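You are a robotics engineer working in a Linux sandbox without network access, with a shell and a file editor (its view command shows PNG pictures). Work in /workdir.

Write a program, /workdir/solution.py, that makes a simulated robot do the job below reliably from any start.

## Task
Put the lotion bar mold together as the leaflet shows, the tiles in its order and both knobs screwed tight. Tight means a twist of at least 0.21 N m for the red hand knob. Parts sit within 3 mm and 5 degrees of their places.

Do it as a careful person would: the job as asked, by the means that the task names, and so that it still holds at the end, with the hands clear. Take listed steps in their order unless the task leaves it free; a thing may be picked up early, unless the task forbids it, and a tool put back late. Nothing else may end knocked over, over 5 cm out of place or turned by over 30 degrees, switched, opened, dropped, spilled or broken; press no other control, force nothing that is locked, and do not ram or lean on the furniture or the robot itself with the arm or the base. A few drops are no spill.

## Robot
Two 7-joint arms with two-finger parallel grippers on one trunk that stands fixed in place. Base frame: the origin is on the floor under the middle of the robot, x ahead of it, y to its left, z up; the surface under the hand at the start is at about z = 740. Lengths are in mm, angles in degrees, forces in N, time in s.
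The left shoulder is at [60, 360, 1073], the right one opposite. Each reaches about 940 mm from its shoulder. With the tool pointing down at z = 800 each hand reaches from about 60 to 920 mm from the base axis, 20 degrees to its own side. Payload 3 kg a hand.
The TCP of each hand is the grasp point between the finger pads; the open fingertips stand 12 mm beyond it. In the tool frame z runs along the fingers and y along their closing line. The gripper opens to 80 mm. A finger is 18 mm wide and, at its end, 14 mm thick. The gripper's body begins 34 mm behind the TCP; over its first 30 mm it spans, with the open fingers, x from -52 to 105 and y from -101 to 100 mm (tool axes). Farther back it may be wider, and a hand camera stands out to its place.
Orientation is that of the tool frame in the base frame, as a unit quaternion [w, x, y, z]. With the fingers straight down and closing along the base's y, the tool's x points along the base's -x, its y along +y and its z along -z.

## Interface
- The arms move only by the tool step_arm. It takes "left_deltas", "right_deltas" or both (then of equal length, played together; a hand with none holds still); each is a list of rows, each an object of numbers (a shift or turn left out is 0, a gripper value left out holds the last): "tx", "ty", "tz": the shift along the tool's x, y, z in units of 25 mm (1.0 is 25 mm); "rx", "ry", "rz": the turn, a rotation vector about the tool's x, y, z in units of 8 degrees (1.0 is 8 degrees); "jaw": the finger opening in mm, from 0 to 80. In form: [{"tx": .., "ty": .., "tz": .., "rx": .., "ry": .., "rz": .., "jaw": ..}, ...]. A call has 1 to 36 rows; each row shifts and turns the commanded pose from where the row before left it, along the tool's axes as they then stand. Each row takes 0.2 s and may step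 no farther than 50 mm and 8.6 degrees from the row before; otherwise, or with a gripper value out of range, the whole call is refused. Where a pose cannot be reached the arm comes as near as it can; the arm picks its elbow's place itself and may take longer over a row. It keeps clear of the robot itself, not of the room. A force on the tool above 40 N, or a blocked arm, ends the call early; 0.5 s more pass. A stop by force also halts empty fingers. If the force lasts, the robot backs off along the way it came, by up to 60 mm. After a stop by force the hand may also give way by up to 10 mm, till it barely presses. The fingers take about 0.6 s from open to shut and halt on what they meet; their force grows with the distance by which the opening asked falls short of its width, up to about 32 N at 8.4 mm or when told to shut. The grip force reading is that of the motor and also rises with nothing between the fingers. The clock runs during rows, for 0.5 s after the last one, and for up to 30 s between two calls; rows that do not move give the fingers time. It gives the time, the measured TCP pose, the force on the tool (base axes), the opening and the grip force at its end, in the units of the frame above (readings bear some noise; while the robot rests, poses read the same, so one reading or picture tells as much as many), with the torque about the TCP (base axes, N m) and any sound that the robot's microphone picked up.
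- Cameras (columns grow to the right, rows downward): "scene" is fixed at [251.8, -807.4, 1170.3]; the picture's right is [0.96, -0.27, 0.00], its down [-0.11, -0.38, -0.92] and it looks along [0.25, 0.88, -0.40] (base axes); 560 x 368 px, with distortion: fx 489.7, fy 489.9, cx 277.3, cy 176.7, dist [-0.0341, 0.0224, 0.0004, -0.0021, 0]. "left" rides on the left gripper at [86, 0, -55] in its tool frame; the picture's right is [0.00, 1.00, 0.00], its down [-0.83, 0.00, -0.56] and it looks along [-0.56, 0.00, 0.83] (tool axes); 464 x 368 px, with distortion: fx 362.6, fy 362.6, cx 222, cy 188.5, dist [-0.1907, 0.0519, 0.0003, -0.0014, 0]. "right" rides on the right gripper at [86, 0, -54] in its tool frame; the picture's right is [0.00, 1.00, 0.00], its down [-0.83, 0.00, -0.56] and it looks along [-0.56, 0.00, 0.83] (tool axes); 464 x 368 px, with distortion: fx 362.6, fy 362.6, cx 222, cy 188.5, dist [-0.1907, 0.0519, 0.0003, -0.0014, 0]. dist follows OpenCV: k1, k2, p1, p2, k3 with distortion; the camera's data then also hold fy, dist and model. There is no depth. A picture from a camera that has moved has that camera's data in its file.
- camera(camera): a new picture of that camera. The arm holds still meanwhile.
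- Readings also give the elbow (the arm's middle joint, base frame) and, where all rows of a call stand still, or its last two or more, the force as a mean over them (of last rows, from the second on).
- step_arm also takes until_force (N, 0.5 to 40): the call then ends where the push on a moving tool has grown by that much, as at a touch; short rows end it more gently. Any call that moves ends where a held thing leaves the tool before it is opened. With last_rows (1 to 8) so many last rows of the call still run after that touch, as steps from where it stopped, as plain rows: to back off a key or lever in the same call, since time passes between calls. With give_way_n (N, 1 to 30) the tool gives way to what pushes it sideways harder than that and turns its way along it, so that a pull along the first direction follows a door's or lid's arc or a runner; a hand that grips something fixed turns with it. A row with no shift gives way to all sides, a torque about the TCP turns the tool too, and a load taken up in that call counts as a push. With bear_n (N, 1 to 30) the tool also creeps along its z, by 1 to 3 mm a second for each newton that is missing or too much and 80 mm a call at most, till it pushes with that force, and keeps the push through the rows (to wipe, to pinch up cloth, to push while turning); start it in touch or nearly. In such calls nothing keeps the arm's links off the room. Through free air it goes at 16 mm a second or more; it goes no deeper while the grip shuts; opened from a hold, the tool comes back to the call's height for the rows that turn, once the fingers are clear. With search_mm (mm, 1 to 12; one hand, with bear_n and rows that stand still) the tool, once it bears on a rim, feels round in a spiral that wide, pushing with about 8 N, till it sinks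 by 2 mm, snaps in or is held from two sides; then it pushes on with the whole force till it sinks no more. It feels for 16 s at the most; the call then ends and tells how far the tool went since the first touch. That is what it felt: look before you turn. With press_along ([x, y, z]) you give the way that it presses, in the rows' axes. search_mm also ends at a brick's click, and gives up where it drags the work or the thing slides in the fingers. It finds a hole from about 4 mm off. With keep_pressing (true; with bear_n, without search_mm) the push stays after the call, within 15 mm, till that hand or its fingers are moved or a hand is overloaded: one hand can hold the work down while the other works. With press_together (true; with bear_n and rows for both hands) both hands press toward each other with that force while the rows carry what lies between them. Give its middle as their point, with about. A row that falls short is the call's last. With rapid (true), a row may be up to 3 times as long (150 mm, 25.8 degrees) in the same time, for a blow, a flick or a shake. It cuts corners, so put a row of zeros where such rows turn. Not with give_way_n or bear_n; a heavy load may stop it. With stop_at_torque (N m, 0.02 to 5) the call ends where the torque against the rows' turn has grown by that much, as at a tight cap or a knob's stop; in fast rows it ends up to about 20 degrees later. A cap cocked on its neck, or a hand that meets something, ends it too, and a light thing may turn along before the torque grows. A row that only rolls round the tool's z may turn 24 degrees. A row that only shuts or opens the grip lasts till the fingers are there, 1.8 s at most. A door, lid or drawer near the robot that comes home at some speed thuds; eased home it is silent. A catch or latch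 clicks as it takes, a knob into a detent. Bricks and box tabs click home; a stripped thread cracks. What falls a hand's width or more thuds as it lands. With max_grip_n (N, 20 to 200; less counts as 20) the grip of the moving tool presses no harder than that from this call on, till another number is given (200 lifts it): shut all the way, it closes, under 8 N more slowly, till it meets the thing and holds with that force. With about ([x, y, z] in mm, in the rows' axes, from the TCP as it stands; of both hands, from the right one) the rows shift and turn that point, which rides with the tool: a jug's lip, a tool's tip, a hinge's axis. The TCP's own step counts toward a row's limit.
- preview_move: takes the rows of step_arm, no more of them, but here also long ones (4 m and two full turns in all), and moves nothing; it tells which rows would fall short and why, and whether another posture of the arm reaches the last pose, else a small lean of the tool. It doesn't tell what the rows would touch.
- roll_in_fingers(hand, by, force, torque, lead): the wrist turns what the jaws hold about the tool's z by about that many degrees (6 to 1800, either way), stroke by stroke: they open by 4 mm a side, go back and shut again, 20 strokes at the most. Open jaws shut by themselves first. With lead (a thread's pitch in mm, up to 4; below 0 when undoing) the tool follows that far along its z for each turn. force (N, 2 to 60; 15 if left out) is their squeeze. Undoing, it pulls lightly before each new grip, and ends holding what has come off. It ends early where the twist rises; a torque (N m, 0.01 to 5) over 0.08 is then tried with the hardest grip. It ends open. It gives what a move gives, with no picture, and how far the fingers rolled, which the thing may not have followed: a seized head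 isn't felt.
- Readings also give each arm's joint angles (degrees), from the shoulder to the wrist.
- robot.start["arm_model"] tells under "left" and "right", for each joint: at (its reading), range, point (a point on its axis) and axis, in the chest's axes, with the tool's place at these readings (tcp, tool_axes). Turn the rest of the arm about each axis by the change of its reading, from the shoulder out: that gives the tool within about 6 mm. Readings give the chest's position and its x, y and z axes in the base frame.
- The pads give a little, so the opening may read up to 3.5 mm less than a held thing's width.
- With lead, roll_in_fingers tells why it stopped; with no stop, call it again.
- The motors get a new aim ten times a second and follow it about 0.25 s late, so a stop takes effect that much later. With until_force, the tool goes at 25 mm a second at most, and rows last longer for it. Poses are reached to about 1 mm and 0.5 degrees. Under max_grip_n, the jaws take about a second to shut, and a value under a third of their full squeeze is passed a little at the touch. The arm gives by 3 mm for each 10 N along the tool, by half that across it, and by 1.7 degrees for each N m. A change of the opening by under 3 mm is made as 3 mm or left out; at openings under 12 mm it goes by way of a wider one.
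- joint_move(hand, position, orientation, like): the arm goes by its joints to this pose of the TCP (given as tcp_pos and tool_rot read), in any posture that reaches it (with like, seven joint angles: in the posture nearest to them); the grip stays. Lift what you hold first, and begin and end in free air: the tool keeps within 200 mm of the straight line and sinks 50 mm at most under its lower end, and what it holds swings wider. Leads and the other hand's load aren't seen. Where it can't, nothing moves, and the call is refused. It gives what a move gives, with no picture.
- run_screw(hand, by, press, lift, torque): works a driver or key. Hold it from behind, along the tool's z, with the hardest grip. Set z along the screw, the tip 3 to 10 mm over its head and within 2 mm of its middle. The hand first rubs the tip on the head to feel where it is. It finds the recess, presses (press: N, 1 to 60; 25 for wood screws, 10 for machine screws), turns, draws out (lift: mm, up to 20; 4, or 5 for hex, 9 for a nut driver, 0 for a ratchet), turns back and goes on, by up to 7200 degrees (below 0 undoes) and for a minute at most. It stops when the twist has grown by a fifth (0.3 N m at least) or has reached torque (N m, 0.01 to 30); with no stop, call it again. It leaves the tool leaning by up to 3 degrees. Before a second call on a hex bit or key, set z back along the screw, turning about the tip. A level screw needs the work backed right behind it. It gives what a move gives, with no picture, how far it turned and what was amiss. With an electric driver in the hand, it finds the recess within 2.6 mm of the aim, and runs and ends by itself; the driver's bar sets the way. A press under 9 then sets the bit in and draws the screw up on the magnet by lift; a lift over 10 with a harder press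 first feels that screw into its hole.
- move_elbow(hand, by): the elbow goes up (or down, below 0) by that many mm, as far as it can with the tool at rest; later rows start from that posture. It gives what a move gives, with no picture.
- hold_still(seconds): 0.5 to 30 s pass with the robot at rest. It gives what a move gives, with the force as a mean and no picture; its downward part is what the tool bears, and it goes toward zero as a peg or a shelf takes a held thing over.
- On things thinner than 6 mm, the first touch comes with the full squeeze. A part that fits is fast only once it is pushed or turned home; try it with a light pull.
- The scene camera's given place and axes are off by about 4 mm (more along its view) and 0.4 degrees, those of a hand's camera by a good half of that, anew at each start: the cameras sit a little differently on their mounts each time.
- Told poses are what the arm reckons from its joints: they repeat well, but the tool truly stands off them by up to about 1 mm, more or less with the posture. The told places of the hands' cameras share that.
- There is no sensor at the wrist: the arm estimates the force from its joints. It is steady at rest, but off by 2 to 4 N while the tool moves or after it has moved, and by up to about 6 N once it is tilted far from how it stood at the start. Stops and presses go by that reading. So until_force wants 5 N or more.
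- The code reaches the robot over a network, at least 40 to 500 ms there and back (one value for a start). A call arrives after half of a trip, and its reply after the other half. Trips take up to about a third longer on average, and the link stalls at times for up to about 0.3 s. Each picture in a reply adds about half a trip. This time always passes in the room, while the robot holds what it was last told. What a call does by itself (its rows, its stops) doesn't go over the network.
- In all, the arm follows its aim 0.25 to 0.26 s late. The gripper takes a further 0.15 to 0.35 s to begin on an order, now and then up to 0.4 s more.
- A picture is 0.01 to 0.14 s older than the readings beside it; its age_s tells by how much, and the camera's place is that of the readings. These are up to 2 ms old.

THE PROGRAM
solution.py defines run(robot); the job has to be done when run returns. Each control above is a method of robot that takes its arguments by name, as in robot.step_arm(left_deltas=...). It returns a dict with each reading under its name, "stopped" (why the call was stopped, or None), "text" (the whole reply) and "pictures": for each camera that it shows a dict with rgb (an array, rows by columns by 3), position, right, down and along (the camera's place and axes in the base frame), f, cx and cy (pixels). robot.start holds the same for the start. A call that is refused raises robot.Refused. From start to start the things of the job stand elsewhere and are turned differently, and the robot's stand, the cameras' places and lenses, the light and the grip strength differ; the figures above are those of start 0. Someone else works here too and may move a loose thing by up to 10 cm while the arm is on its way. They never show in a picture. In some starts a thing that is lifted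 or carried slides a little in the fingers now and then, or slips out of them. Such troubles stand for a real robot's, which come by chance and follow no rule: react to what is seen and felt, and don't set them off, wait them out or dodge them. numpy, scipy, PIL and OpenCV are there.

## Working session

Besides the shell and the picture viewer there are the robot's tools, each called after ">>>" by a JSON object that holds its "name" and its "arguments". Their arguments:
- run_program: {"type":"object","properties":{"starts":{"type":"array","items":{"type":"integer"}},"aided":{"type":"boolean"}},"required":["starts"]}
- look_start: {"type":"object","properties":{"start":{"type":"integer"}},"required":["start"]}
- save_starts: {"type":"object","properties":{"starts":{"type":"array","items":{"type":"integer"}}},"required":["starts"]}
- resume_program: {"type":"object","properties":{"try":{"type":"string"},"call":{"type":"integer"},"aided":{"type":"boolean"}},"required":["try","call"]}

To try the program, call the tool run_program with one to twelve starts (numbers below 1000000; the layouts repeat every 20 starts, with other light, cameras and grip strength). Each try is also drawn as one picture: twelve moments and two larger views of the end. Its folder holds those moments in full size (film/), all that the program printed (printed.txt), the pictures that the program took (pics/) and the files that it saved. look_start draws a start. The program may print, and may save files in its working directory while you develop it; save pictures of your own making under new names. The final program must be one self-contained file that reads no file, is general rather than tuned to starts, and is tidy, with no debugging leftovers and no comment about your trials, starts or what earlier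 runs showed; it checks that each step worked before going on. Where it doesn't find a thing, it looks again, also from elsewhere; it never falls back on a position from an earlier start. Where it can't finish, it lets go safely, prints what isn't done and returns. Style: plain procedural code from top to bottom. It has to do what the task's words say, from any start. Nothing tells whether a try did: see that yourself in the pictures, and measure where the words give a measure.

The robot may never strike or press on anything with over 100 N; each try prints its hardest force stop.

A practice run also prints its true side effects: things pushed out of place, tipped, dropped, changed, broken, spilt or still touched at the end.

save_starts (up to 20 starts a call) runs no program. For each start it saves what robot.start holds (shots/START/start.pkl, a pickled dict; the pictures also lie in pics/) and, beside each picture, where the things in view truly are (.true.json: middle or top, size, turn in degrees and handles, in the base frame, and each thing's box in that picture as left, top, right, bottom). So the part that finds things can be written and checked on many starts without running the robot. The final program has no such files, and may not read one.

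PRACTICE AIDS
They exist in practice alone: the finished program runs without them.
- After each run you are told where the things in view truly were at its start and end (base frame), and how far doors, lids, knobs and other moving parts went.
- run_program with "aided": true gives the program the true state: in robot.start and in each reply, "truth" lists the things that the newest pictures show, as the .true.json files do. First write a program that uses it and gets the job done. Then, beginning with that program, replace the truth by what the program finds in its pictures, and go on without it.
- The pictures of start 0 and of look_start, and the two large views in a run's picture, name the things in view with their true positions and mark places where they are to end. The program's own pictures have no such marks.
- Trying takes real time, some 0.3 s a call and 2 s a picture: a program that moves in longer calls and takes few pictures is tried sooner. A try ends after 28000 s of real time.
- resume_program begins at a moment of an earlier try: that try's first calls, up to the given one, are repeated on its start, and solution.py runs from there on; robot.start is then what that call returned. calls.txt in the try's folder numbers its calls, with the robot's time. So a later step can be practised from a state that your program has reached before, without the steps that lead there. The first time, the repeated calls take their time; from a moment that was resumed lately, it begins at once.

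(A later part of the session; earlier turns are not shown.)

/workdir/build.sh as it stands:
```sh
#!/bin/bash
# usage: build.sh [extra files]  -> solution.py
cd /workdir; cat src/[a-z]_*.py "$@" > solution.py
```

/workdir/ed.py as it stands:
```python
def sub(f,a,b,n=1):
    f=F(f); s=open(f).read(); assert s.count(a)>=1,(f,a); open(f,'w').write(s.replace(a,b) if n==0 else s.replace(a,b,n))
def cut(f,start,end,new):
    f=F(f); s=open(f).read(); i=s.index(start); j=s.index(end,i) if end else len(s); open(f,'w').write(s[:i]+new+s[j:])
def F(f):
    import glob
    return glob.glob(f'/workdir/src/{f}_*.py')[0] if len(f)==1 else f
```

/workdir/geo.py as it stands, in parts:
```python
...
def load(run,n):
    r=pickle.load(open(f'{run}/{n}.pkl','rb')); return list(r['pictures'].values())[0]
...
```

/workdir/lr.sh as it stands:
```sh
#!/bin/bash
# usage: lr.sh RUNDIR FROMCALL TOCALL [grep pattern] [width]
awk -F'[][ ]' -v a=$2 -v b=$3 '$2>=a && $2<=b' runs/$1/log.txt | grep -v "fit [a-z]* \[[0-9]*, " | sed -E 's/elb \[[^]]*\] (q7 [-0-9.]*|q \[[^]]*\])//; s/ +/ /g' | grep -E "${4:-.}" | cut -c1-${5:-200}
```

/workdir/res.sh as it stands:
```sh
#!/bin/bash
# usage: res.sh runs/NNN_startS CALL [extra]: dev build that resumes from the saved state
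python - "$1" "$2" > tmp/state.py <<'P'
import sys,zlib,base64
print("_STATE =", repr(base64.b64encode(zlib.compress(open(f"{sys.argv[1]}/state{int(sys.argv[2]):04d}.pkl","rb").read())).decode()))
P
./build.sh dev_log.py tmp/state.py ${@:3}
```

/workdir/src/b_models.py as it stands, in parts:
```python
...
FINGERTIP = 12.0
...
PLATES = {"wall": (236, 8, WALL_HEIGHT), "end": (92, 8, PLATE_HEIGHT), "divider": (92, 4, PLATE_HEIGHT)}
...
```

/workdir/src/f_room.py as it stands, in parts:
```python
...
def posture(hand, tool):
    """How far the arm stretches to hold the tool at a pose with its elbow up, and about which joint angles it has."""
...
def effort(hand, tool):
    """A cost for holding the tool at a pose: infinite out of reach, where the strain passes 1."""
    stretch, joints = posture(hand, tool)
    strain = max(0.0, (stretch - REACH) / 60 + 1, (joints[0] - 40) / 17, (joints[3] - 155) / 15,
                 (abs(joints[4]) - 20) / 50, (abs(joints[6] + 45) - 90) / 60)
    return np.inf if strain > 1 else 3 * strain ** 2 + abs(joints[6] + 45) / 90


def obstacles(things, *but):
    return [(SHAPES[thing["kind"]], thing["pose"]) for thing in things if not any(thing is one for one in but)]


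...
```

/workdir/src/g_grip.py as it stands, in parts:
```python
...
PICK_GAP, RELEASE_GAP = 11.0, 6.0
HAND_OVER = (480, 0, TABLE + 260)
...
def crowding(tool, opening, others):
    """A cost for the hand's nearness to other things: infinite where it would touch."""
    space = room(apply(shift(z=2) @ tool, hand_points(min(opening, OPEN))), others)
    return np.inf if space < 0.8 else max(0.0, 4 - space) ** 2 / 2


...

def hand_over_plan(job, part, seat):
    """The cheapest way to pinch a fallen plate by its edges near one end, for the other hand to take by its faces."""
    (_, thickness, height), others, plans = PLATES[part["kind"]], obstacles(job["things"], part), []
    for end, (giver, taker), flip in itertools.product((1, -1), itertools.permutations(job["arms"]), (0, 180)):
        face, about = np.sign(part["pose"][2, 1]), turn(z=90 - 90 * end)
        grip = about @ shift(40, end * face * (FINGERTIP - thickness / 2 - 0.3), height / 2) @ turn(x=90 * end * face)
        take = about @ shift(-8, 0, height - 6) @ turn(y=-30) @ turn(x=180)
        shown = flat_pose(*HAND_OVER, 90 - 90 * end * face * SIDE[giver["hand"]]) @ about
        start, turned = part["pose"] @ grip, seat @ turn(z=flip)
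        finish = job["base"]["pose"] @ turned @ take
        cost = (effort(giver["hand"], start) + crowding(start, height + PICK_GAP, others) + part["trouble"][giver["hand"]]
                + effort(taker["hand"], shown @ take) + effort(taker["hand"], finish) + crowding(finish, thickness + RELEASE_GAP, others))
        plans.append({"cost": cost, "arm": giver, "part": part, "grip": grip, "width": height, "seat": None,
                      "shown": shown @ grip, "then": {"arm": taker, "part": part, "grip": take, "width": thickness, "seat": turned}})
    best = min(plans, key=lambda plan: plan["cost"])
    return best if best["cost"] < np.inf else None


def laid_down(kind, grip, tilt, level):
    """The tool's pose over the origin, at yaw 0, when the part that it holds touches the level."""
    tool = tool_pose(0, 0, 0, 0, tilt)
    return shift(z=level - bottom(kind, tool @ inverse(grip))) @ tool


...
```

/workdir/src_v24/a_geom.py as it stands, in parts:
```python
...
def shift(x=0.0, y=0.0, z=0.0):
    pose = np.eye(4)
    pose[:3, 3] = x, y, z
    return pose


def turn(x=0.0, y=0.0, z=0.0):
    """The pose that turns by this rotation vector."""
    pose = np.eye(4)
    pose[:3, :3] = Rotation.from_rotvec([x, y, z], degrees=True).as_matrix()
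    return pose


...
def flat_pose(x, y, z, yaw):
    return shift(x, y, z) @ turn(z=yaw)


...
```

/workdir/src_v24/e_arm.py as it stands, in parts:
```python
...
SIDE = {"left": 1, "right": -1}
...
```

```bash
cd /workdir && grep "TRY\|back" runs/027_start68/log.txt | sed -E 's/ +/ /g'
```

```text
[5 10s] TRY 0 [ 464. -157. 960.] None [ 23 3 0 146 110 78 -61]
[5 10s] back [ -3 -37 0 155 0 62 -4]
[6 20s] TRY 0 [ 464. -157. 960.] [ 23. 3. 0. 146. 110. 79. -60.] [ 23 3 0 146 110 78 -61]
[6 20s] back [ -3 -37 0 155 0 62 -4]
[7 29s] TRY 0 [ 464. -157. 960.] [ 0 12 23 138 107 75 -62] [ 0 4 24 146 109 77 -61]
[7 29s] back [ -3 -37 0 155 0 62 -3]
[8 38s] TRY 0 [ 464. -157. 1020.] None [ 26 3 -3 146 110 78 -61]
[8 38s] back [ -3 -37 0 155 0 62 -4]
[9 48s] TRY 0 [ 464. -157. 1020.] [ 23. 3. 0. 146. 110. 79. -60.] [ 26 3 -4 146 110 79 -61]
[9 48s] back [ -3 -37 0 155 0 62 -4]
[10 59s] TRY 0 [ 464. -157. 1020.] [ 0 12 23 138 107 75 -62] [ -5 4 28 146 109 77 -62]
[10 59s] back [ -3 -37 0 155 0 62 -3]
[11 68s] TRY 0 [ 400. -380. 1060.] None [ 18 3 5 146 110 78 -61]
[11 68s] back [ -3 -37 0 155 0 62 -3]
[12 76s] TRY 0 [ 400. -380. 1060.] [ 23. 3. 0. 146. 110. 79. -60.] [ 19 3 4 146 110 78 -62]
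[12 76s] back [ -3 -37 0 155 0 62 -3]
[13 84s] TRY 0 [ 400. -380. 1060.] [ 0 12 23 138 107 75 -62] [ -1 4 24 146 110 77 -62]
[13 84s] back [ -3 -37 0 155 0 62 -3]
[14 94s] TRY 0 [ 450. -200. 1060.] None [ 23 3 0 146 110 79 -61]
[14 94s] back [ -3 -37 0 155 0 62 -3]
[15 103s] TRY 0 [ 450. -200. 1060.] [ 23. 3. 0. 146. 110. 79. -60.] [ 23 3 0 146 110 78 -61]
[15 103s] back [ -3 -37 0 155 0 62 -3]
[16 113s] TRY 0 [ 450. -200. 1060.] [ 0 12 23 138 107 75 -62] [ 5 3 18 146 109 77 -62]
[16 113s] back [ -3 -37 0 155 0 62 -4]
[17 123s] TRY 180 [ 464. -157. 960.] None [ -84 -65 98 138 151 124 -208]
[17 123s] back [ -3 -37 0 155 0 62 -3]
[18 136s] TRY 180 [ 464. -157. 960.] [ 19. 13. 0. 133. 106. 79. 124.] [-42 100 92 104 161 -30 11]
[18 136s] back [ -3 -37 0 155 0 62 -4]
[19 149s] TRY 180 [ 464. -157. 960.] [ 0 12 23 138 107 75 118] [-42 99 92 103 163 -30 10]
[19 149s] back [ -3 -37 0 155 0 62 -4]
[20 161s] TRY 180 [ 464. -157. 1020.] None [ -84 -65 98 138 151 124 -208]
[20 161s] back [ -3 -37 0 155 0 62 -3]
[21 175s] TRY 180 [ 464. -157. 1020.] [ 19. 13. 0. 133. 106. 79. 124.] [-43 100 92 104 162 -30 11]
[21 175s] back [ -3 -37 0 155 0 62 -4]
[22 189s] TRY 180 [ 464. -157. 1020.] [ 0 12 23 138 107 75 118] [-43 99 92 104 163 -30 9]
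[22 189s] back [ -3 -37 0 155 0 62 -4]
[23 200s] TRY 180 [ 400. -380. 1060.] None [ -84 -65 98 138 151 124 -208]
[23 200s] back [ -3 -37 0 155 0 62 -4]
[24 213s] TRY 180 [ 400. -380. 1060.] [ 19. 13. 0. 133. 106. 79. 124.] [-42 99 91 103 164 -30 8]
[24 213s] back [ -3 -37 0 155 0 62 -3]
[25 224s] TRY 180 [ 400. -380. 1060.] [ 0 12 23 138 107 75 118] [-42 98 91 103 165 -30 8]
[25 224s] back [ -4 -37 0 155 0 62 -3]
[26 236s] TRY 180 [ 450. -200. 1060.] None [ -84 -65 98 138 151 124 -209]
[26 236s] back [ -3 -37 0 155 0 62 -3]
[27 250s] TRY 180 [ 450. -200. 1060.] [ 19. 13. 0. 133. 106. 79. 124.] [-43 99 92 104 161 -30 11]
[27 250s] back [ -3 -37 0 155 0 62 -3]
[28 264s] TRY 180 [ 450. -200. 1060.] [ 0 12 23 138 107 75 118] [-42 99 92 103 162 -30 10]
[28 264s] back [ -3 -37 0 155 0 62 -3]
```

```bash
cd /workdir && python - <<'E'
from dv import *
grip=shift(40,9.7,19)@turn(x=90); take=shift(-8,0,32)@turn(y=-30)@turn(x=180)
for x in (440,480,520):
  for yaw in (0,25,35,45):
    P=flat_pose(x,0,1000,yaw)
    print(x,yaw,(P@grip)[:3,2],posture('left',P@grip)[1].round(),posture('right',P@take)[1].round(),round(effort('right',P@take),1))
E
```

```text
440 0 [ 0. -1.  0.] [ 21.   8.   0. 140. 108.  79. 122.] [  47.   -9.    0.  141.  -41.   34. -101.] 1.2
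440 25 [ 0.42 -0.91  0.  ] [ 28.  -2.   0. 152. 139.  66. 110.] [  43.  -11.    0.  147.  -29.   17. -137.] 1.1
440 35 [ 0.57 -0.82  0.  ] [ 32.  -5.   0. 154. 154.  62. 103.] [  43.  -11.    0.  149.  -15.   13. -159.] 1.7
440 45 [ 0.71 -0.71  0.  ] [ 36.  -7.   0. 156. 170.  60.  95.] [  44.  -11.    0.  150.    3.   12. -184.] 3.5
480 0 [ 0. -1.  0.] [ 19.  13.   0. 133. 106.  79. 124.] [  44.   -5.    0.  136.  -40.   32. -105.] 1.1
480 25 [ 0.42 -0.91  0.  ] [ 26.   3.   0. 145. 136.  66. 112.] [  40.   -6.    0.  143.  -25.   16. -143.] 1.1
480 35 [ 0.57 -0.82  0.  ] [ 29.   0.   0. 148. 150.  62. 105.] [  40.   -6.    0.  144.  -10.   13. -166.] 2.1
480 45 [ 0.71 -0.71  0.  ] [ 33.  -2.   0. 151. 166.  59.  97.] [  41.   -6.    0.  144.    8.   13. -191.] 4.2
520 0 [ 0. -1.  0.] [ 18.  18.   0. 126. 104.  80. 127.] [  41.    0.    0.  131.  -39.   31. -109.] 1.1
520 25 [ 0.42 -0.91  0.  ] [ 24.   8.   0. 139. 133.  66. 114.] [  37.   -1.    0.  137.  -21.   16. -149.] 1.3
520 35 [ 0.57 -0.82  0.  ] [ 27.   5.   0. 142. 147.  61. 108.] [  38.   -2.    0.  138.   -5.   13. -172.] 2.6
520 45 [ 0.71 -0.71  0.  ] [ 30.   3.   0. 144. 162.  58. 100.] [  39.   -2.    0.  138.   12.   14. -197.] inf
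```

```bash
cd /workdir && python - <<'E'
import pickle
s=pickle.load(open('/workdir/shots/0/start.pkl','rb'))
m=s['arm_model']['right']; print({k:(v.get('range') if isinstance(v,dict) else None) for k,v in m.items()})
from ed import *
cut('g','def hand_over_plan','def laid_down','''def hand_over_plan(job, part, seat):
    """The cheapest way to pinch a fallen plate by its edges near one end, for the other hand to take by its faces."""
    (_, thickness, height), others, plans = PLATES[part["kind"]], obstacles(job["things"], part), []
    for about, (giver, taker), flip in itertools.product((turn(), turn(z=180)), itertools.permutations(job["arms"]), (0, 180)):
        face, side = np.sign((part["pose"] @ about)[2, 1]), SIDE[giver["hand"]]
        grip = about @ shift(40, face * (FINGERTIP - thickness / 2 - 0.3), height / 2) @ turn(x=90 * face)
        take = about @ shift(-8, 0, height - 6) @ turn(y=-30) @ turn(x=180)
        upright = flat_pose(*HAND_OVER, 22 * side if face == side else 180) @ about
        start, finish = part["pose"] @ grip, job["base"]["pose"] @ seat @ turn(z=flip) @ take
        cost = (effort(giver["hand"], start) + crowding(start, height + PICK_GAP, others) + part["trouble"][giver["hand"]]
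                + effort(taker["hand"], finish) + crowding(finish, thickness + RELEASE_GAP, others) + 3 * (face == side))
        then = {"arm": taker, "part": part, "grip": take, "width": thickness, "seat": seat @ turn(z=flip)}
        plans.append({"cost": cost, "arm": giver, "part": part, "grip": grip, "width": height, "seat": None,
                      "shown": upright @ grip, "then": then})
    best = min(plans, key=lambda plan: plan["cost"])
    return best if best["cost"] < np.inf else None


''')
E
./res.sh runs/024_start68 395
```

```text
{'at': None, 'range': None, 'point': None, 'axis': None, 'slides': None, 'tcp': None, 'tool_axes': None}
```

>>> {"name": "resume_program", "arguments": {"try": "024_start68", "call": 395, "aided": true}}

```text
start 68: the program ran to its end; ended at 1609 s after 329 calls; force stops 0; side effects: none; picture: runs/028_start68/film.png
truly, at the start (base frame, mm): mold base middle [511.0, 90.0, 790.0], turned -90.0 degrees; honeycomb tile middle [487.0, 309.0, 756.0], turned -70.0 degrees; flower tile middle [641.0, 431.0, 753.0], turned 111.0 degrees; leaf tile middle [570.0, 315.0, 756.0], turned -13.0 degrees; star tile middle [402.0, 414.0, 756.0], turned 40.0 degrees; stripe tile middle [522.0, 478.0, 746.0], turned -68.0 degrees; long mold wall middle [373.0, 90.0, 772.0], turned -90.0 degrees; long mold wall middle [419.0, 90.0, 772.0], turned -90.0 degrees; mold end middle [621.0, -155.0, 769.0], turned 0.0 degrees; mold divider middle [578.0, -155.0, 769.0], turned 0.0 degrees; mold divider middle [535.0, -155.0, 769.0], turned 0.0 degrees; mold divider middle [492.0, -155.0, 769.0], turned 0.0 degrees; mold divider middle [449.0, -155.0, 769.0], turned 0.0 degrees; mold end middle [406.0,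 -155.0, 769.0], turned 0.0 degrees; clamp frame middle [625.0, 90.0, 766.0], turned -90.0 degrees; red hand knob middle [405.0, 265.0, 760.0], turned 162.0 degrees
truly, at the end (base frame, mm): mold base middle [503.0, 87.0, 790.0], turned -91.0 degrees; honeycomb tile middle [504.0, 167.0, 776.0], turned -91.0 degrees; flower tile middle [503.0, 127.0, 776.0], turned 90.0 degrees; leaf tile middle [504.0, 87.0, 776.0], turned -90.0 degrees; star tile middle [503.0, 47.0, 776.0], turned -90.0 degrees; stripe tile middle [503.0, 6.0, 776.0], turned -91.0 degrees; long mold wall middle [535.0, 86.0, 786.0], turned -91.0 degrees; long mold wall middle [472.0, 87.0, 786.0], turned -91.0 degrees; mold end middle [504.0, 188.0, 789.0], turned 90.0 degrees; mold divider middle [504.0, 146.0, 789.0], turned 90.0 degrees; mold divider middle [504.0, 106.0, 789.0], turned 90.0 degrees; mold divider middle [504.0, 66.0, 789.0], turned -90.0 degrees; mold divider middle [503.0, 26.0, 789.0], turned -90.0 degrees; mold end middle [503.0, -16.0, 789.0], turned -90.0 degrees; clamp frame middle [504.0, 86.0, 812.0], turned -91.0 degrees; red hand knob middle [502.0, -46.0, 826.0], turned 117.0 degrees
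```

```bash
cd /workdir && python ev.py runs/028_start68; ./lr.sh 028_start68 430 475 "" 200 | head -70
```

```text
== runs/028_start68 
   [395] divider pale: survey@430v9(4) plan(r c4.3 t90 w38.0) REFUSED joint_move it_found_no_way@441v11 setdown@447 survey@483v22(4) plan(l c5.3 t90 w38.0) PICK-lost@495v24 survey@529v34(4) plan(l c5.4 t90 w38.0) bear(1,0,-1)@563v40 search(2,0,-20)@564v40 push-2
   [647] tighten: t t t t {the twist at the wrist rose to the torque asked for}@706 T {the twist at the wrist rose to the torque asked for}@718 T
[430 751s] look 9
[430 751s] FOUND dark frame [624 90 763]; pale divider [ 446 -119 763]; red knob [405 264 750]; red knob [367 321 746]
[430 751s] CHOOSE -> PLAN pale divider <[ 446.4 -119.3 763.4] h87.6 l89.6> right cost 4.3 grip <[-40. 9.7 19. ] h180.0 l90.0> w38.0 tilt None seat None (0.1s)
[431 767s] swing r [ 463.7 -157.5 960. ] miss [-0.23 0.43 -0.24 0.02 0.03 0.08] q [ 25 -4 5 140 -12 50 -50]
[432 768s] move r [ 463.7 -157.5 850.6] miss [ 0.37 -0.37 0.09 0.02 0.01 -0.08] F [ 0.2 -1.4 1.4] w 80.0 {} 
[433 768s] look 10
[433 768s] fit divider [10] [-0.43 -0.81 -0.19 0.08 0.33 -0.21] 0.85
[434 771s] move r [ 463.9 -157.7 850.6] miss [ 0.18 -0.29 0.24 0.01 0.01 -0.04] F [ 0.2 -1.4 1.3] w 49.0 {'jaw': 49.0, 'rest': 0} 
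[435 772s] move r [ 463.6 -157.9 801.9] miss [-0.27 -0.67 0.31 -0.18 -0.17 0.02] F [ 0.2 -1.6 0.2] w 49.0 {'pace': 15, 'rest': 2} 
[436 772s] look 11
[437 775s] move r [ 463.8 -157.7 780.1] miss [ 0.27 -0.02 0.12 -0.04 -0.12 0.11] F [ 0.2 -1.9 1.4] w 49.0 {'pace': 5, 'until_force': 10} 
[438 777s] move r [ 463.9 -157.7 780.2] miss [ 0.13 -0.01 0.16 -0.02 -0.06 0.05] F [ 0.3 -1.8 1.4] w 36.4 {'jaw': 0, 'rest': 2} 
[439 779s] move r [ 464. -157.7 805.3] miss [-0.43 -0.11 -0.92 -0.01 -0.03 0.03] F [ 0.3 -1.1 -0.4] w 36.4 {'pace': 8} 
[439 779s] PICK -> held (0.2s)
[440 780s] move r [ 463.8 -157.7 960. ] miss [ 0.38 -0.05 0.16 -0.01 -0.02 0.01] F [ 0.6 -1. -0.6] w 36.4 {'rest': 0} 
[441 780s] EVENT REFUSED joint_move it_found_no_way_there;_nothing_moved
[441 780s] swing r [ 513.5 -24. 1019. ] miss [ -49.28 -133.8 -58.84 -59.94 74.97 -62.99] q [ 28 -4 2 140 -13 50 -50]
[442 784s] swing r [ 480. 0. 1000.] miss [-0.03 0.12 0.06 -0.23 -0.23 0.46] q [ 34 6 7 123 -1 52 41]
[442 784s] FREE_SPOT right 0.00 -> <[360. -90. 761.8] h180.0 l180.0> (0.9s)
[443 787s] move r [360. -90. 781.8] miss [-1.49 1.52 0.14 0.34 0.34 -0.57] F [ 0.4 -1.6 0.8] w 36.4 {} 
[444 787s] look 12
[444 787s] fit divider [12] [ 0.19 0.2 0.02 0. -0. -0. ] 0.62
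[444 787s] fit divider [12] [ 0.05 0.36 0.03 -0. -0. -0.01] 0.58
[444 787s] fit divider [12] [ 0.2 0.17 0.02 0. -0. -0.12] 0.59
[445 790s] move r [360. -90. 760.6] miss [-1.39 1.72 2.74 -0.11 -0.11 -0.11] F [ 0.8 -1.7 0.5] w 36.4 {'pace': 4, 'until_force': 7} NOT
[446 792s] move r [358.6 -88.3 763.4] miss [0. 0. 0. 0. 0. 0.] F [ 0.7 -1.8 0.6] w 50.4 {'jaw': 50.0, 'rest': 2} 
[447 793s] move r [358.5 -88.2 798.4] miss [-0.13 -0.07 0.4 -0. -0.11 0. ] F [ 0.6 -1. 0.3] w 50.4 {'pace': 12} 
[447 793s] SET_DOWN right 38.00 -> None (1.0s)
[447 793s] HAND_OVER -> lost (1.0s)
[448 795s] move r [358.4 -88.2 960. ] miss [ 0.53 -0.24 0.16 -0. -0.06 0. ] F [-0.4 -1.3 -0.7] w 50.4 {'rest': 0} 
[449 797s] swing r [ 400. -380. 1060.] miss [-0.23 -0.38 0.66 -0.11 -0.23 -0.11] q [ -3 -37 0 155 0 62 -3]
[450 799s] move r [ 400. -380. 1060.] miss [ 0.37 0.52 -0.84 0.34 0.46 -0.11] F [ 0.6 -0.6 -0.2] w 50.4 {} 
[451 801s] swing l [ 469.7 270.4 1110. ] miss [-0.24 0.14 0.3 -0.13 -0.29 -0.09] q [ 5 -8 1 120 12 93 24]
[452 802s] move l [ 469.7 270.4 1110. ] miss [-0.04 0.14 0.2 -0.2 0.29 0.02] F [0.1 1.8 0. ] w 80.0 {} 
[453 802s] look 13
[454 804s] swing l [ 569.7 400.4 1110. ] miss [ 0.46 -0.96 0.3 -0.23 0.29 -0.09] q [ -7 10 0 97 6 100 12]
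[455 806s] move l [ 569.7 400.4 1110. ] miss [-0.24 0.54 -0.2 0.38 -0.31 0.03] F [ 0.9 0.6 -0.4] w 80.0 {} 
[456 806s] look 14
[457 808s] swing l [ 569.7 140.4 1110. ] miss [-0.54 -0.56 -0.4 -0.03 -0.05 -0.01] q [16 14 1 93 16 96 35]
[458 810s] move l [ 569.7 140.4 1110. ] miss [-0.34 -0.06 0. -0.03 -0.05 -0.01] F [0.8 0. 0.3] w 80.0 {} 
[459 810s] look 15
[460 812s] swing l [ 599.7 110.4 1060. ] miss [-0.84 0.24 0.2 0.04 0.13 -0.02] q [ 22 11 2 106 3 68 42]
[461 813s] move l [ 599.7 110.4 1060. ] miss [ 0.46 -0.46 0.2 0.06 0.01 -0.01] F [-0.8 0.8 0.4] w 80.0 {} 
[462 813s] look 16
[463 815s] swing l [ 599.7 360.4 1060. ] miss [-0.34 0.74 -0.2 0.06 0.01 -0.01] q [ 8 2 -8 117 2 66 18]
[464 817s] move l [ 599.7 360.4 1060. ] miss [ 0.36 -1.16 0.1 0.06 0.01 -0.01] F [-0.3 0.9 1.1] w 80.0 {} 
[465 817s] look 17
[466 819s] swing l [ 400. 380. 1060.] miss [-0.36 -0.24 0.6 0.11 0.11 0. ] q [ -3 -37 0 155 0 62 -3]
[467 821s] move l [ 400. 380. 1060.] miss [ 0.14 -0.34 -0.7 0.11 0.11 -0.11] F [ 0.2 -0.8 0.6] w 80.0 {} 
[468 823s] swing r [ 469.7 -129.6 1110. ] miss [-0.01 0.7 -0.14 -0.14 -0.07 0.01] q [ 23 3 5 106 3 98 8]
[469 825s] move r [ 469.7 -129.6 1110. ] miss [-0.21 -0.9 -0.14 -0.01 -0.16 -0.01] F [ 1. -2.1 1.6] w 50.4 {} 
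[470 826s] move r [ 469.6 -130. 1109.9] miss [-0.11 -0.45 -0.07 -0.01 -0.08 -0. ] F [ 1.1 -2. 1.6] w 80.0 {'jaw': 80.0} 
[471 826s] look 18
[472 828s] swing r [ 569.7 -259.6 1110. ] miss [-0.01 -1.6 -0.74 0.08 -0.03 -0.04] q [ 14 12 -2 95 -3 101 -7]
[473 830s] move r [ 569.7 -259.6 1110. ] miss [-0.11 1.3 0.26 -0.03 -0.05 -0.01] F [ 0.6 -1.7 1.5] w 80.0 {} 
[474 830s] look 19
[475 833s] swing r [ 569.7 0.4 1110. ] miss [ 0.79 -1.3 -0.14 0.14 0.1 -0.18] q [ 32 36 1 59 6 112 14]
```

```bash
cd /workdir && wc -l src/*.py && cat build.sh res.sh ed.py
```

```text
   75 src/a_geom.py
  184 src/b_models.py
  186 src/c_fit.py
  157 src/d_find.py
   71 src/e_arm.py
  146 src/f_room.py
  147 src/g_grip.py
  257 src/h_measure.py
  325 src/i_job.py
 1548 total
#!/bin/bash
# usage: build.sh [extra files]  -> solution.py
cd /workdir; cat src/[a-z]_*.py "$@" > solution.py
#!/bin/bash
# usage: res.sh runs/NNN_startS CALL [extra]: dev build that resumes from the saved state
python - "$1" "$2" > tmp/state.py <<'P'
import sys,zlib,base64
print("_STATE =", repr(base64.b64encode(zlib.compress(open(f"{sys.argv[1]}/state{int(sys.argv[2]):04d}.pkl","rb").read())).decode()))
P
./build.sh dev_log.py tmp/state.py ${@:3}
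def sub(f,a,b,n=1):
    f=F(f); s=open(f).read(); assert s.count(a)>=1,(f,a); open(f,'w').write(s.replace(a,b) if n==0 else s.replace(a,b,n))
def cut(f,start,end,new):
    f=F(f); s=open(f).read(); i=s.index(start); j=s.index(end,i) if end else len(s); open(f,'w').write(s[:i]+new+s[j:])
def F(f):
    import glob
    return glob.glob(f'/workdir/src/{f}_*.py')[0] if len(f)==1 else f
```

```bash
cd /workdir && cat src/a_geom.py src/b_models.py
```

```text
"""Puts the lotion bar mold together: tiles, walls, ends, dividers, clamp frame, knobs.

Lengths are in mm and angles in degrees. A pose is a 4 x 4 matrix. Every part is
found by its colour, and measured by fitting its edges to the hand cameras' pictures.
"""
import itertools

import cv2
import numpy as np
from scipy import ndimage
from scipy.spatial.transform import Rotation


# ---------------------------------------------------------------- poses

def shift(x=0.0, y=0.0, z=0.0):
    pose = np.eye(4)
    pose[:3, 3] = x, y, z
    return pose


def turn(x=0.0, y=0.0, z=0.0):
    """The pose that turns by this rotation vector."""
    pose = np.eye(4)
    pose[:3, :3] = Rotation.from_rotvec([x, y, z], degrees=True).as_matrix()
    return pose


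def inverse(pose):
    back = np.eye(4)
    back[:3, :3] = pose[:3, :3].T
    back[:3, 3] = -pose[:3, :3].T @ pose[:3, 3]
    return back


def apply(pose, points):
    return np.asarray(points, float) @ pose[:3, :3].T + pose[:3, 3]


def rotation_vector(pose):
    return Rotation.from_matrix(pose[:3, :3]).as_rotvec(degrees=True)


def difference(pose, other):
    """Shift and turn that lead from other to pose, in base axes."""
    return np.r_[pose[:3, 3] - other[:3, 3], rotation_vector(pose @ inverse(other))]


def nudged(pose, step):
    """The pose shifted and turned about its own origin, in base axes."""
    moved = turn(*step[3:]) @ pose
    moved[:3, 3] = pose[:3, 3] + step[:3]
    return moved


def heading(pose):
    return np.degrees(np.arctan2(pose[1, 0], pose[0, 0]))


def lean(pose):
    return np.degrees(np.arccos(np.clip(pose[2, 2], -1, 1)))


def wrapped(angle, period=360.0):
    return (angle + period / 2) % period - period / 2


def flat_pose(x, y, z, yaw):
    return shift(x, y, z) @ turn(z=yaw)


def length(vector):
    return float(np.linalg.norm(vector))


# ---------------------------------------------------------------- the parts' shapes
# A shape holds points on its edges, the edges' directions, and boxes that fill it.
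# Its origin is the middle of its underside, its x runs along its length.

BASE_TOP = 20.0
STUD_AT, STUD_TOP = 133.0, 79.0
PITCH = 40.0
WALL_AT, WALL_FOOT, WALL_HEIGHT = 32.0, 14.0, 44.0
END_AT = 102.0
PLATE_HEIGHT = 38.0
MOLD_TOP = BASE_TOP + PLATE_HEIGHT
FRAME_THICK = 8.0
TILE_THICK = 12.0
FINGERTIP = 12.0
# length, thickness and height of the parts that stand on edge
PLATES = {"wall": (236, 8, WALL_HEIGHT), "end": (92, 8, PLATE_HEIGHT), "divider": (92, 4, PLATE_HEIGHT)}


def line(start, end, spacing=2.0, facing=(0, 0, 0), also=(0, 0, 0), margin=1.0):
    """Points on a straight edge; it counts only when seen from the sides facing and also."""
    start, end = np.array(start, float), np.array(end, float)
    size = length(end - start)
    along = (end - start) / size
    count = max(1, int(round((size - 2 * margin) / spacing)))
    steps = margin + (np.arange(count) + 0.5) * (size - 2 * margin) / count
    return np.c_[start + steps[:, None] * along, np.tile(np.r_[along, facing, also], (count, 1))]


def outline(corners, spacing=2.0):
    return [line(a, b, spacing) for a, b in zip(corners, corners[1:] + corners[:1])]


def rectangle(x0, x1, y0, y1, z, spacing=2.0):
    return outline([(x0, y0, z), (x1, y0, z), (x1, y1, z), (x0, y1, z)], spacing)


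def bevelled(x0, x1, y0, y1, z, bevel, spacing=2.0):
    """The outline of a top with bevelled edges: a bevel's foot where it is seen, else its head."""
    edges = []
    for inset, height, side in ((0, z - bevel, 1), (bevel, z, -1)):
        a, b, c, d = x0 + inset, x1 - inset, y0 + inset, y1 - inset
        edges += [line((a, y, height), (b, y, height), spacing, (0, side * s, side)) for y, s in ((c, -1), (d, 1))]
        edges += [line((x, c, height), (x, d, height), spacing / 2, (side * s, 0, side)) for x, s in ((a, -1), (b, 1))]
    return edges


def uprights(x0, x1, y0, y1, z0, z1, spacing=2.0):
    return [line((x, y, z0), (x, y, z1), spacing) for x in (x0, x1) for y in (y0, y1)]


def circle(x, y, z, radius, count):
    a = np.arange(count) * 2 * np.pi / count
    return [np.c_[x + radius * np.cos(a), y + radius * np.sin(a), z + 0 * a, -np.sin(a), np.cos(a), 0 * a]]


def column(x, radius, lobes, low, high):
    """The upright outlines, the lower rim and the upper rim of a round body with six lobes of that size."""
    a, up = np.arange(60) * np.pi / 30, np.array([0, 0, 1.0])
    rim = (radius + lobes * np.cos(6 * a))[:, None] * np.c_[np.cos(a), np.sin(a), 0 * a] + (x, 0, 0)
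    along = np.roll(rim, -1, 0) - np.roll(rim, 1, 0)
    along /= np.linalg.norm(along, axis=1)[:, None]
    out = np.cross(along, up)
    sides = [line(point + low * up, point + high * up, 2.0, side * before, -side * after) for side in (-1, 1)
             for point, before, after in zip(rim, out + np.roll(out, 1, 0), out + np.roll(out, -1, 0))]
    rims = [[np.c_[rim + z * up, along, out], np.c_[rim + z * up, along, way + 0.4 * out, -out]]
            for z, way in ((low, -up), (high, up))]
    return sides, *rims


def lattice(boxes, inset):
    """Points about 4 mm apart, fewer in large boxes, that fill the boxes up to inset from their faces."""
    points = [np.zeros((0, 3))]
    for box in boxes:
        axes = [np.linspace(low + inset, high - inset, int(min(60, 2 + (high - low) // 4.5))) for low, high in box]
        points.append(np.stack(np.meshgrid(*axes), -1).reshape(-1, 3))
    return np.vstack(points)


def shape(edges, boxes):
    samples = np.vstack([np.zeros((0, 12))] + [np.pad(edge, ((0, 0), (0, 12 - edge.shape[1]))) for edge in edges])
    return {"points": samples[:, :3], "along": samples[:, 3:6], "facing": samples[:, 6:9], "also": samples[:, 9:],
            "boxes": np.array(boxes, float).reshape(-1, 3, 2)}


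def base_shape():
    edges = rectangle(-150.1, 150.1, -50.1, 50.1, BASE_TOP, 3) + [line((-100, -43, BASE_TOP), (100, -43, BASE_TOP), 3)]
    for i in range(-2, 3):
        edges += bevelled(i * PITCH - 7.1, i * PITCH + 7.1, -18.1, 18.1, BASE_TOP + 5, 2.0)
    boxes = [(-150, 150, -50, 50, 0, BASE_TOP)]
    for x in (-STUD_AT, STUD_AT):
        edges += column(x, 4, 0, MOLD_TOP, STUD_TOP - 1)[0]
        boxes += [(x - a, x + a, -b, b, BASE_TOP, STUD_TOP) for a, b in ((3.5, 1.9), (1.9, 3.5))]
    return shape(edges, boxes)


def tile_shape():
    """A tile's edges are rounded, so they count only where they make its outline."""
    half, middle, edges = np.array([27, 17, TILE_THICK / 2]) - 0.2, np.array([0, 0, TILE_THICK / 2]), []
    for (first, second, along), a, b in itertools.product(itertools.permutations(np.eye(3)), (-1, 1), (-1, 1)):
        centre = middle + half * (a * first + b * second)
        edges.append(line(centre - half * along, centre + half * along, 2.0, a * first, -b * second))
    return shape(edges, [np.c_[middle - half, middle + half].ravel()])


def wall_shape():
    ends = [-118, -106.3, -97.7, -62.3, -57.7, -22.3, -17.7]
    ends += [-x for x in reversed(ends)]
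    top = WALL_HEIGHT - 1
    edges, boxes = rectangle(-118, 118, -4, 4, 0, 5), [(-118, 118, -4, 4, 0, 25)]
    for x0, x1 in zip(ends[::2], ends[1::2]):
        edges += bevelled(x0, x1, -4, 4, WALL_HEIGHT, 1.0, 2.5) + uprights(x0, x1, -4, 4, 25, top, 3)
        boxes.append((x0, x1, -4, 4, 25, top))
    return shape(edges + uprights(-118, 118, -4, 4, 0, 25), boxes)


def plate_shape(thickness):
    """Seen end on, only the short edges tell where a plate is along its length, so they get many points."""
    half = thickness / 2
    edges = [line((-46, y, PLATE_HEIGHT), (46, y, PLATE_HEIGHT), 3) for y in (-half, half)]
    edges += [line((side * x, -half, z), (side * x, half, z), thickness / 24, margin=0.7)
              for side in (-1, 1) for x, z in ((46, 0.7), (45.7, PLATE_HEIGHT - 0.2))]
    edges += uprights(-46, 46, -half, half, 1, PLATE_HEIGHT, 3)
    boxes = [(-46, 46, -half, half, 21, PLATE_HEIGHT)]
    for x0, x1 in ((-46, -36.5), (-27.5, 27.5), (36.5, 46)):
        edges += [line((x0, y, 0.5), (x1, y, 0.5)) for y in (-half, half)]
        boxes.append((x0, x1, -half, half, 0.5, 21))
    for x0, x1 in ((-36.5, -27.5), (27.5, 36.5)):
        edges += uprights(x0, x1, -half, half, 2, 21)
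        edges += [line((x0, y, 21), (x1, y, 21)) for y in (-half, half)]
    return shape(edges, boxes)


def frame_shape():
    edges = rectangle(-148, 148, -39, 39, FRAME_THICK, 3) + rectangle(-148, 148, -39, 39, 0, 3)
    edges += rectangle(-100, 100, -27, 27, FRAME_THICK, 3) + rectangle(-100, 100, -27, 27, 0, 3)
    for x in (-STUD_AT, STUD_AT):
        edges += circle(x, 0, FRAME_THICK, 4.5, 20)
    boxes = [(-148, -100, -39, 39), (100, 148, -39, 39), (-100, 100, -39, -27), (-100, 100, 27, 39)]
    return shape(edges, [box + (0, FRAME_THICK) for box in boxes])


def knob_shape():
    boss, foot, _ = column(0, 8.9, 0, 0, 6)
    edges = sum(column(0, 15.45, 0.88, 7.4, 17.4), []) + boss + [rim[::2] for rim in foot]
    head = [(-x, x, -y, y, 7.7, 17.1) for x, y in ((14.2, 4), (12, 8), (7.8, 11.8), (3, 13.9))]
    return shape(edges, head + [(-6.2, 6.2, -6.2, 6.2, 0.3, 7.7)])


def joined(pairs):
    """One shape out of (shape, pose) pairs."""
    edges = [np.hstack([apply(pose, form["points"])] + [form[key] @ pose[:3, :3].T for key in ("along", "facing", "also")])
             for form, pose in pairs]
    corners = [apply(pose, list(itertools.product(*box))) for form, pose in pairs for box in form["boxes"]]
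    return shape(edges, [np.c_[points.min(0), points.max(0)] for points in corners])


def finger_shape(opening):
    """Both fingers in the tool frame."""
    half = opening / 2
    boxes = []
    for side in (-1, 1):
        boxes.append((-10, 10, *sorted((side * (half + 1.4), side * (half + 16))), -9, 12.5))
        boxes.append((-12, 12, *sorted((side * (half + 4), side * (half + 28))), -34, -3))
    return shape([], boxes)


def finger_marks(opening):
    """Edges on the fingers' sides that face the camera, in the tool frame."""
    marks = (((9.15, -6), (9.1, 8)), ((14.15, -6), (14.05, 8)), ((0, 8.5), (13, 8.5)), ((0, -6.5), (9, -6.5)),
             ((7.6, -7), (0.3, -14.4)))
    return shape([line((9, side * (opening / 2 + y0), z0), (9, side * (opening / 2 + y1), z1), 0.6)
                  for side in (-1, 1) for (y0, z0), (y1, z1) in marks], [])


SHAPES = {"base": base_shape(), "tile": tile_shape(), "wall": wall_shape(), "end": plate_shape(8.0),
          "divider": plate_shape(4.0), "frame": frame_shape(), "knob": knob_shape(),
          "board": shape([], [(-330, 330, -161, 161, -10, 0)]), "leaflet": shape([], [(-220, 220, 0, 315, -120, 0)]),
          "frame stand": shape([], [(x - 6, x + 6, -46, 46, -12, 0) for x in (-80, 80)]),
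          "wall stand": shape([], [(x - 14, x + 14, -13, 13, 0, 10) for x in (-75, 75)]),
          "end stand": shape([], [(-22, 22, -13, 13, 0, 10)]), "divider stand": shape([], [(-22, 22, -11, 11, 0, 10)])}
for form in SHAPES.values():
    form["inner"] = lattice(form["boxes"], 1.5)
```

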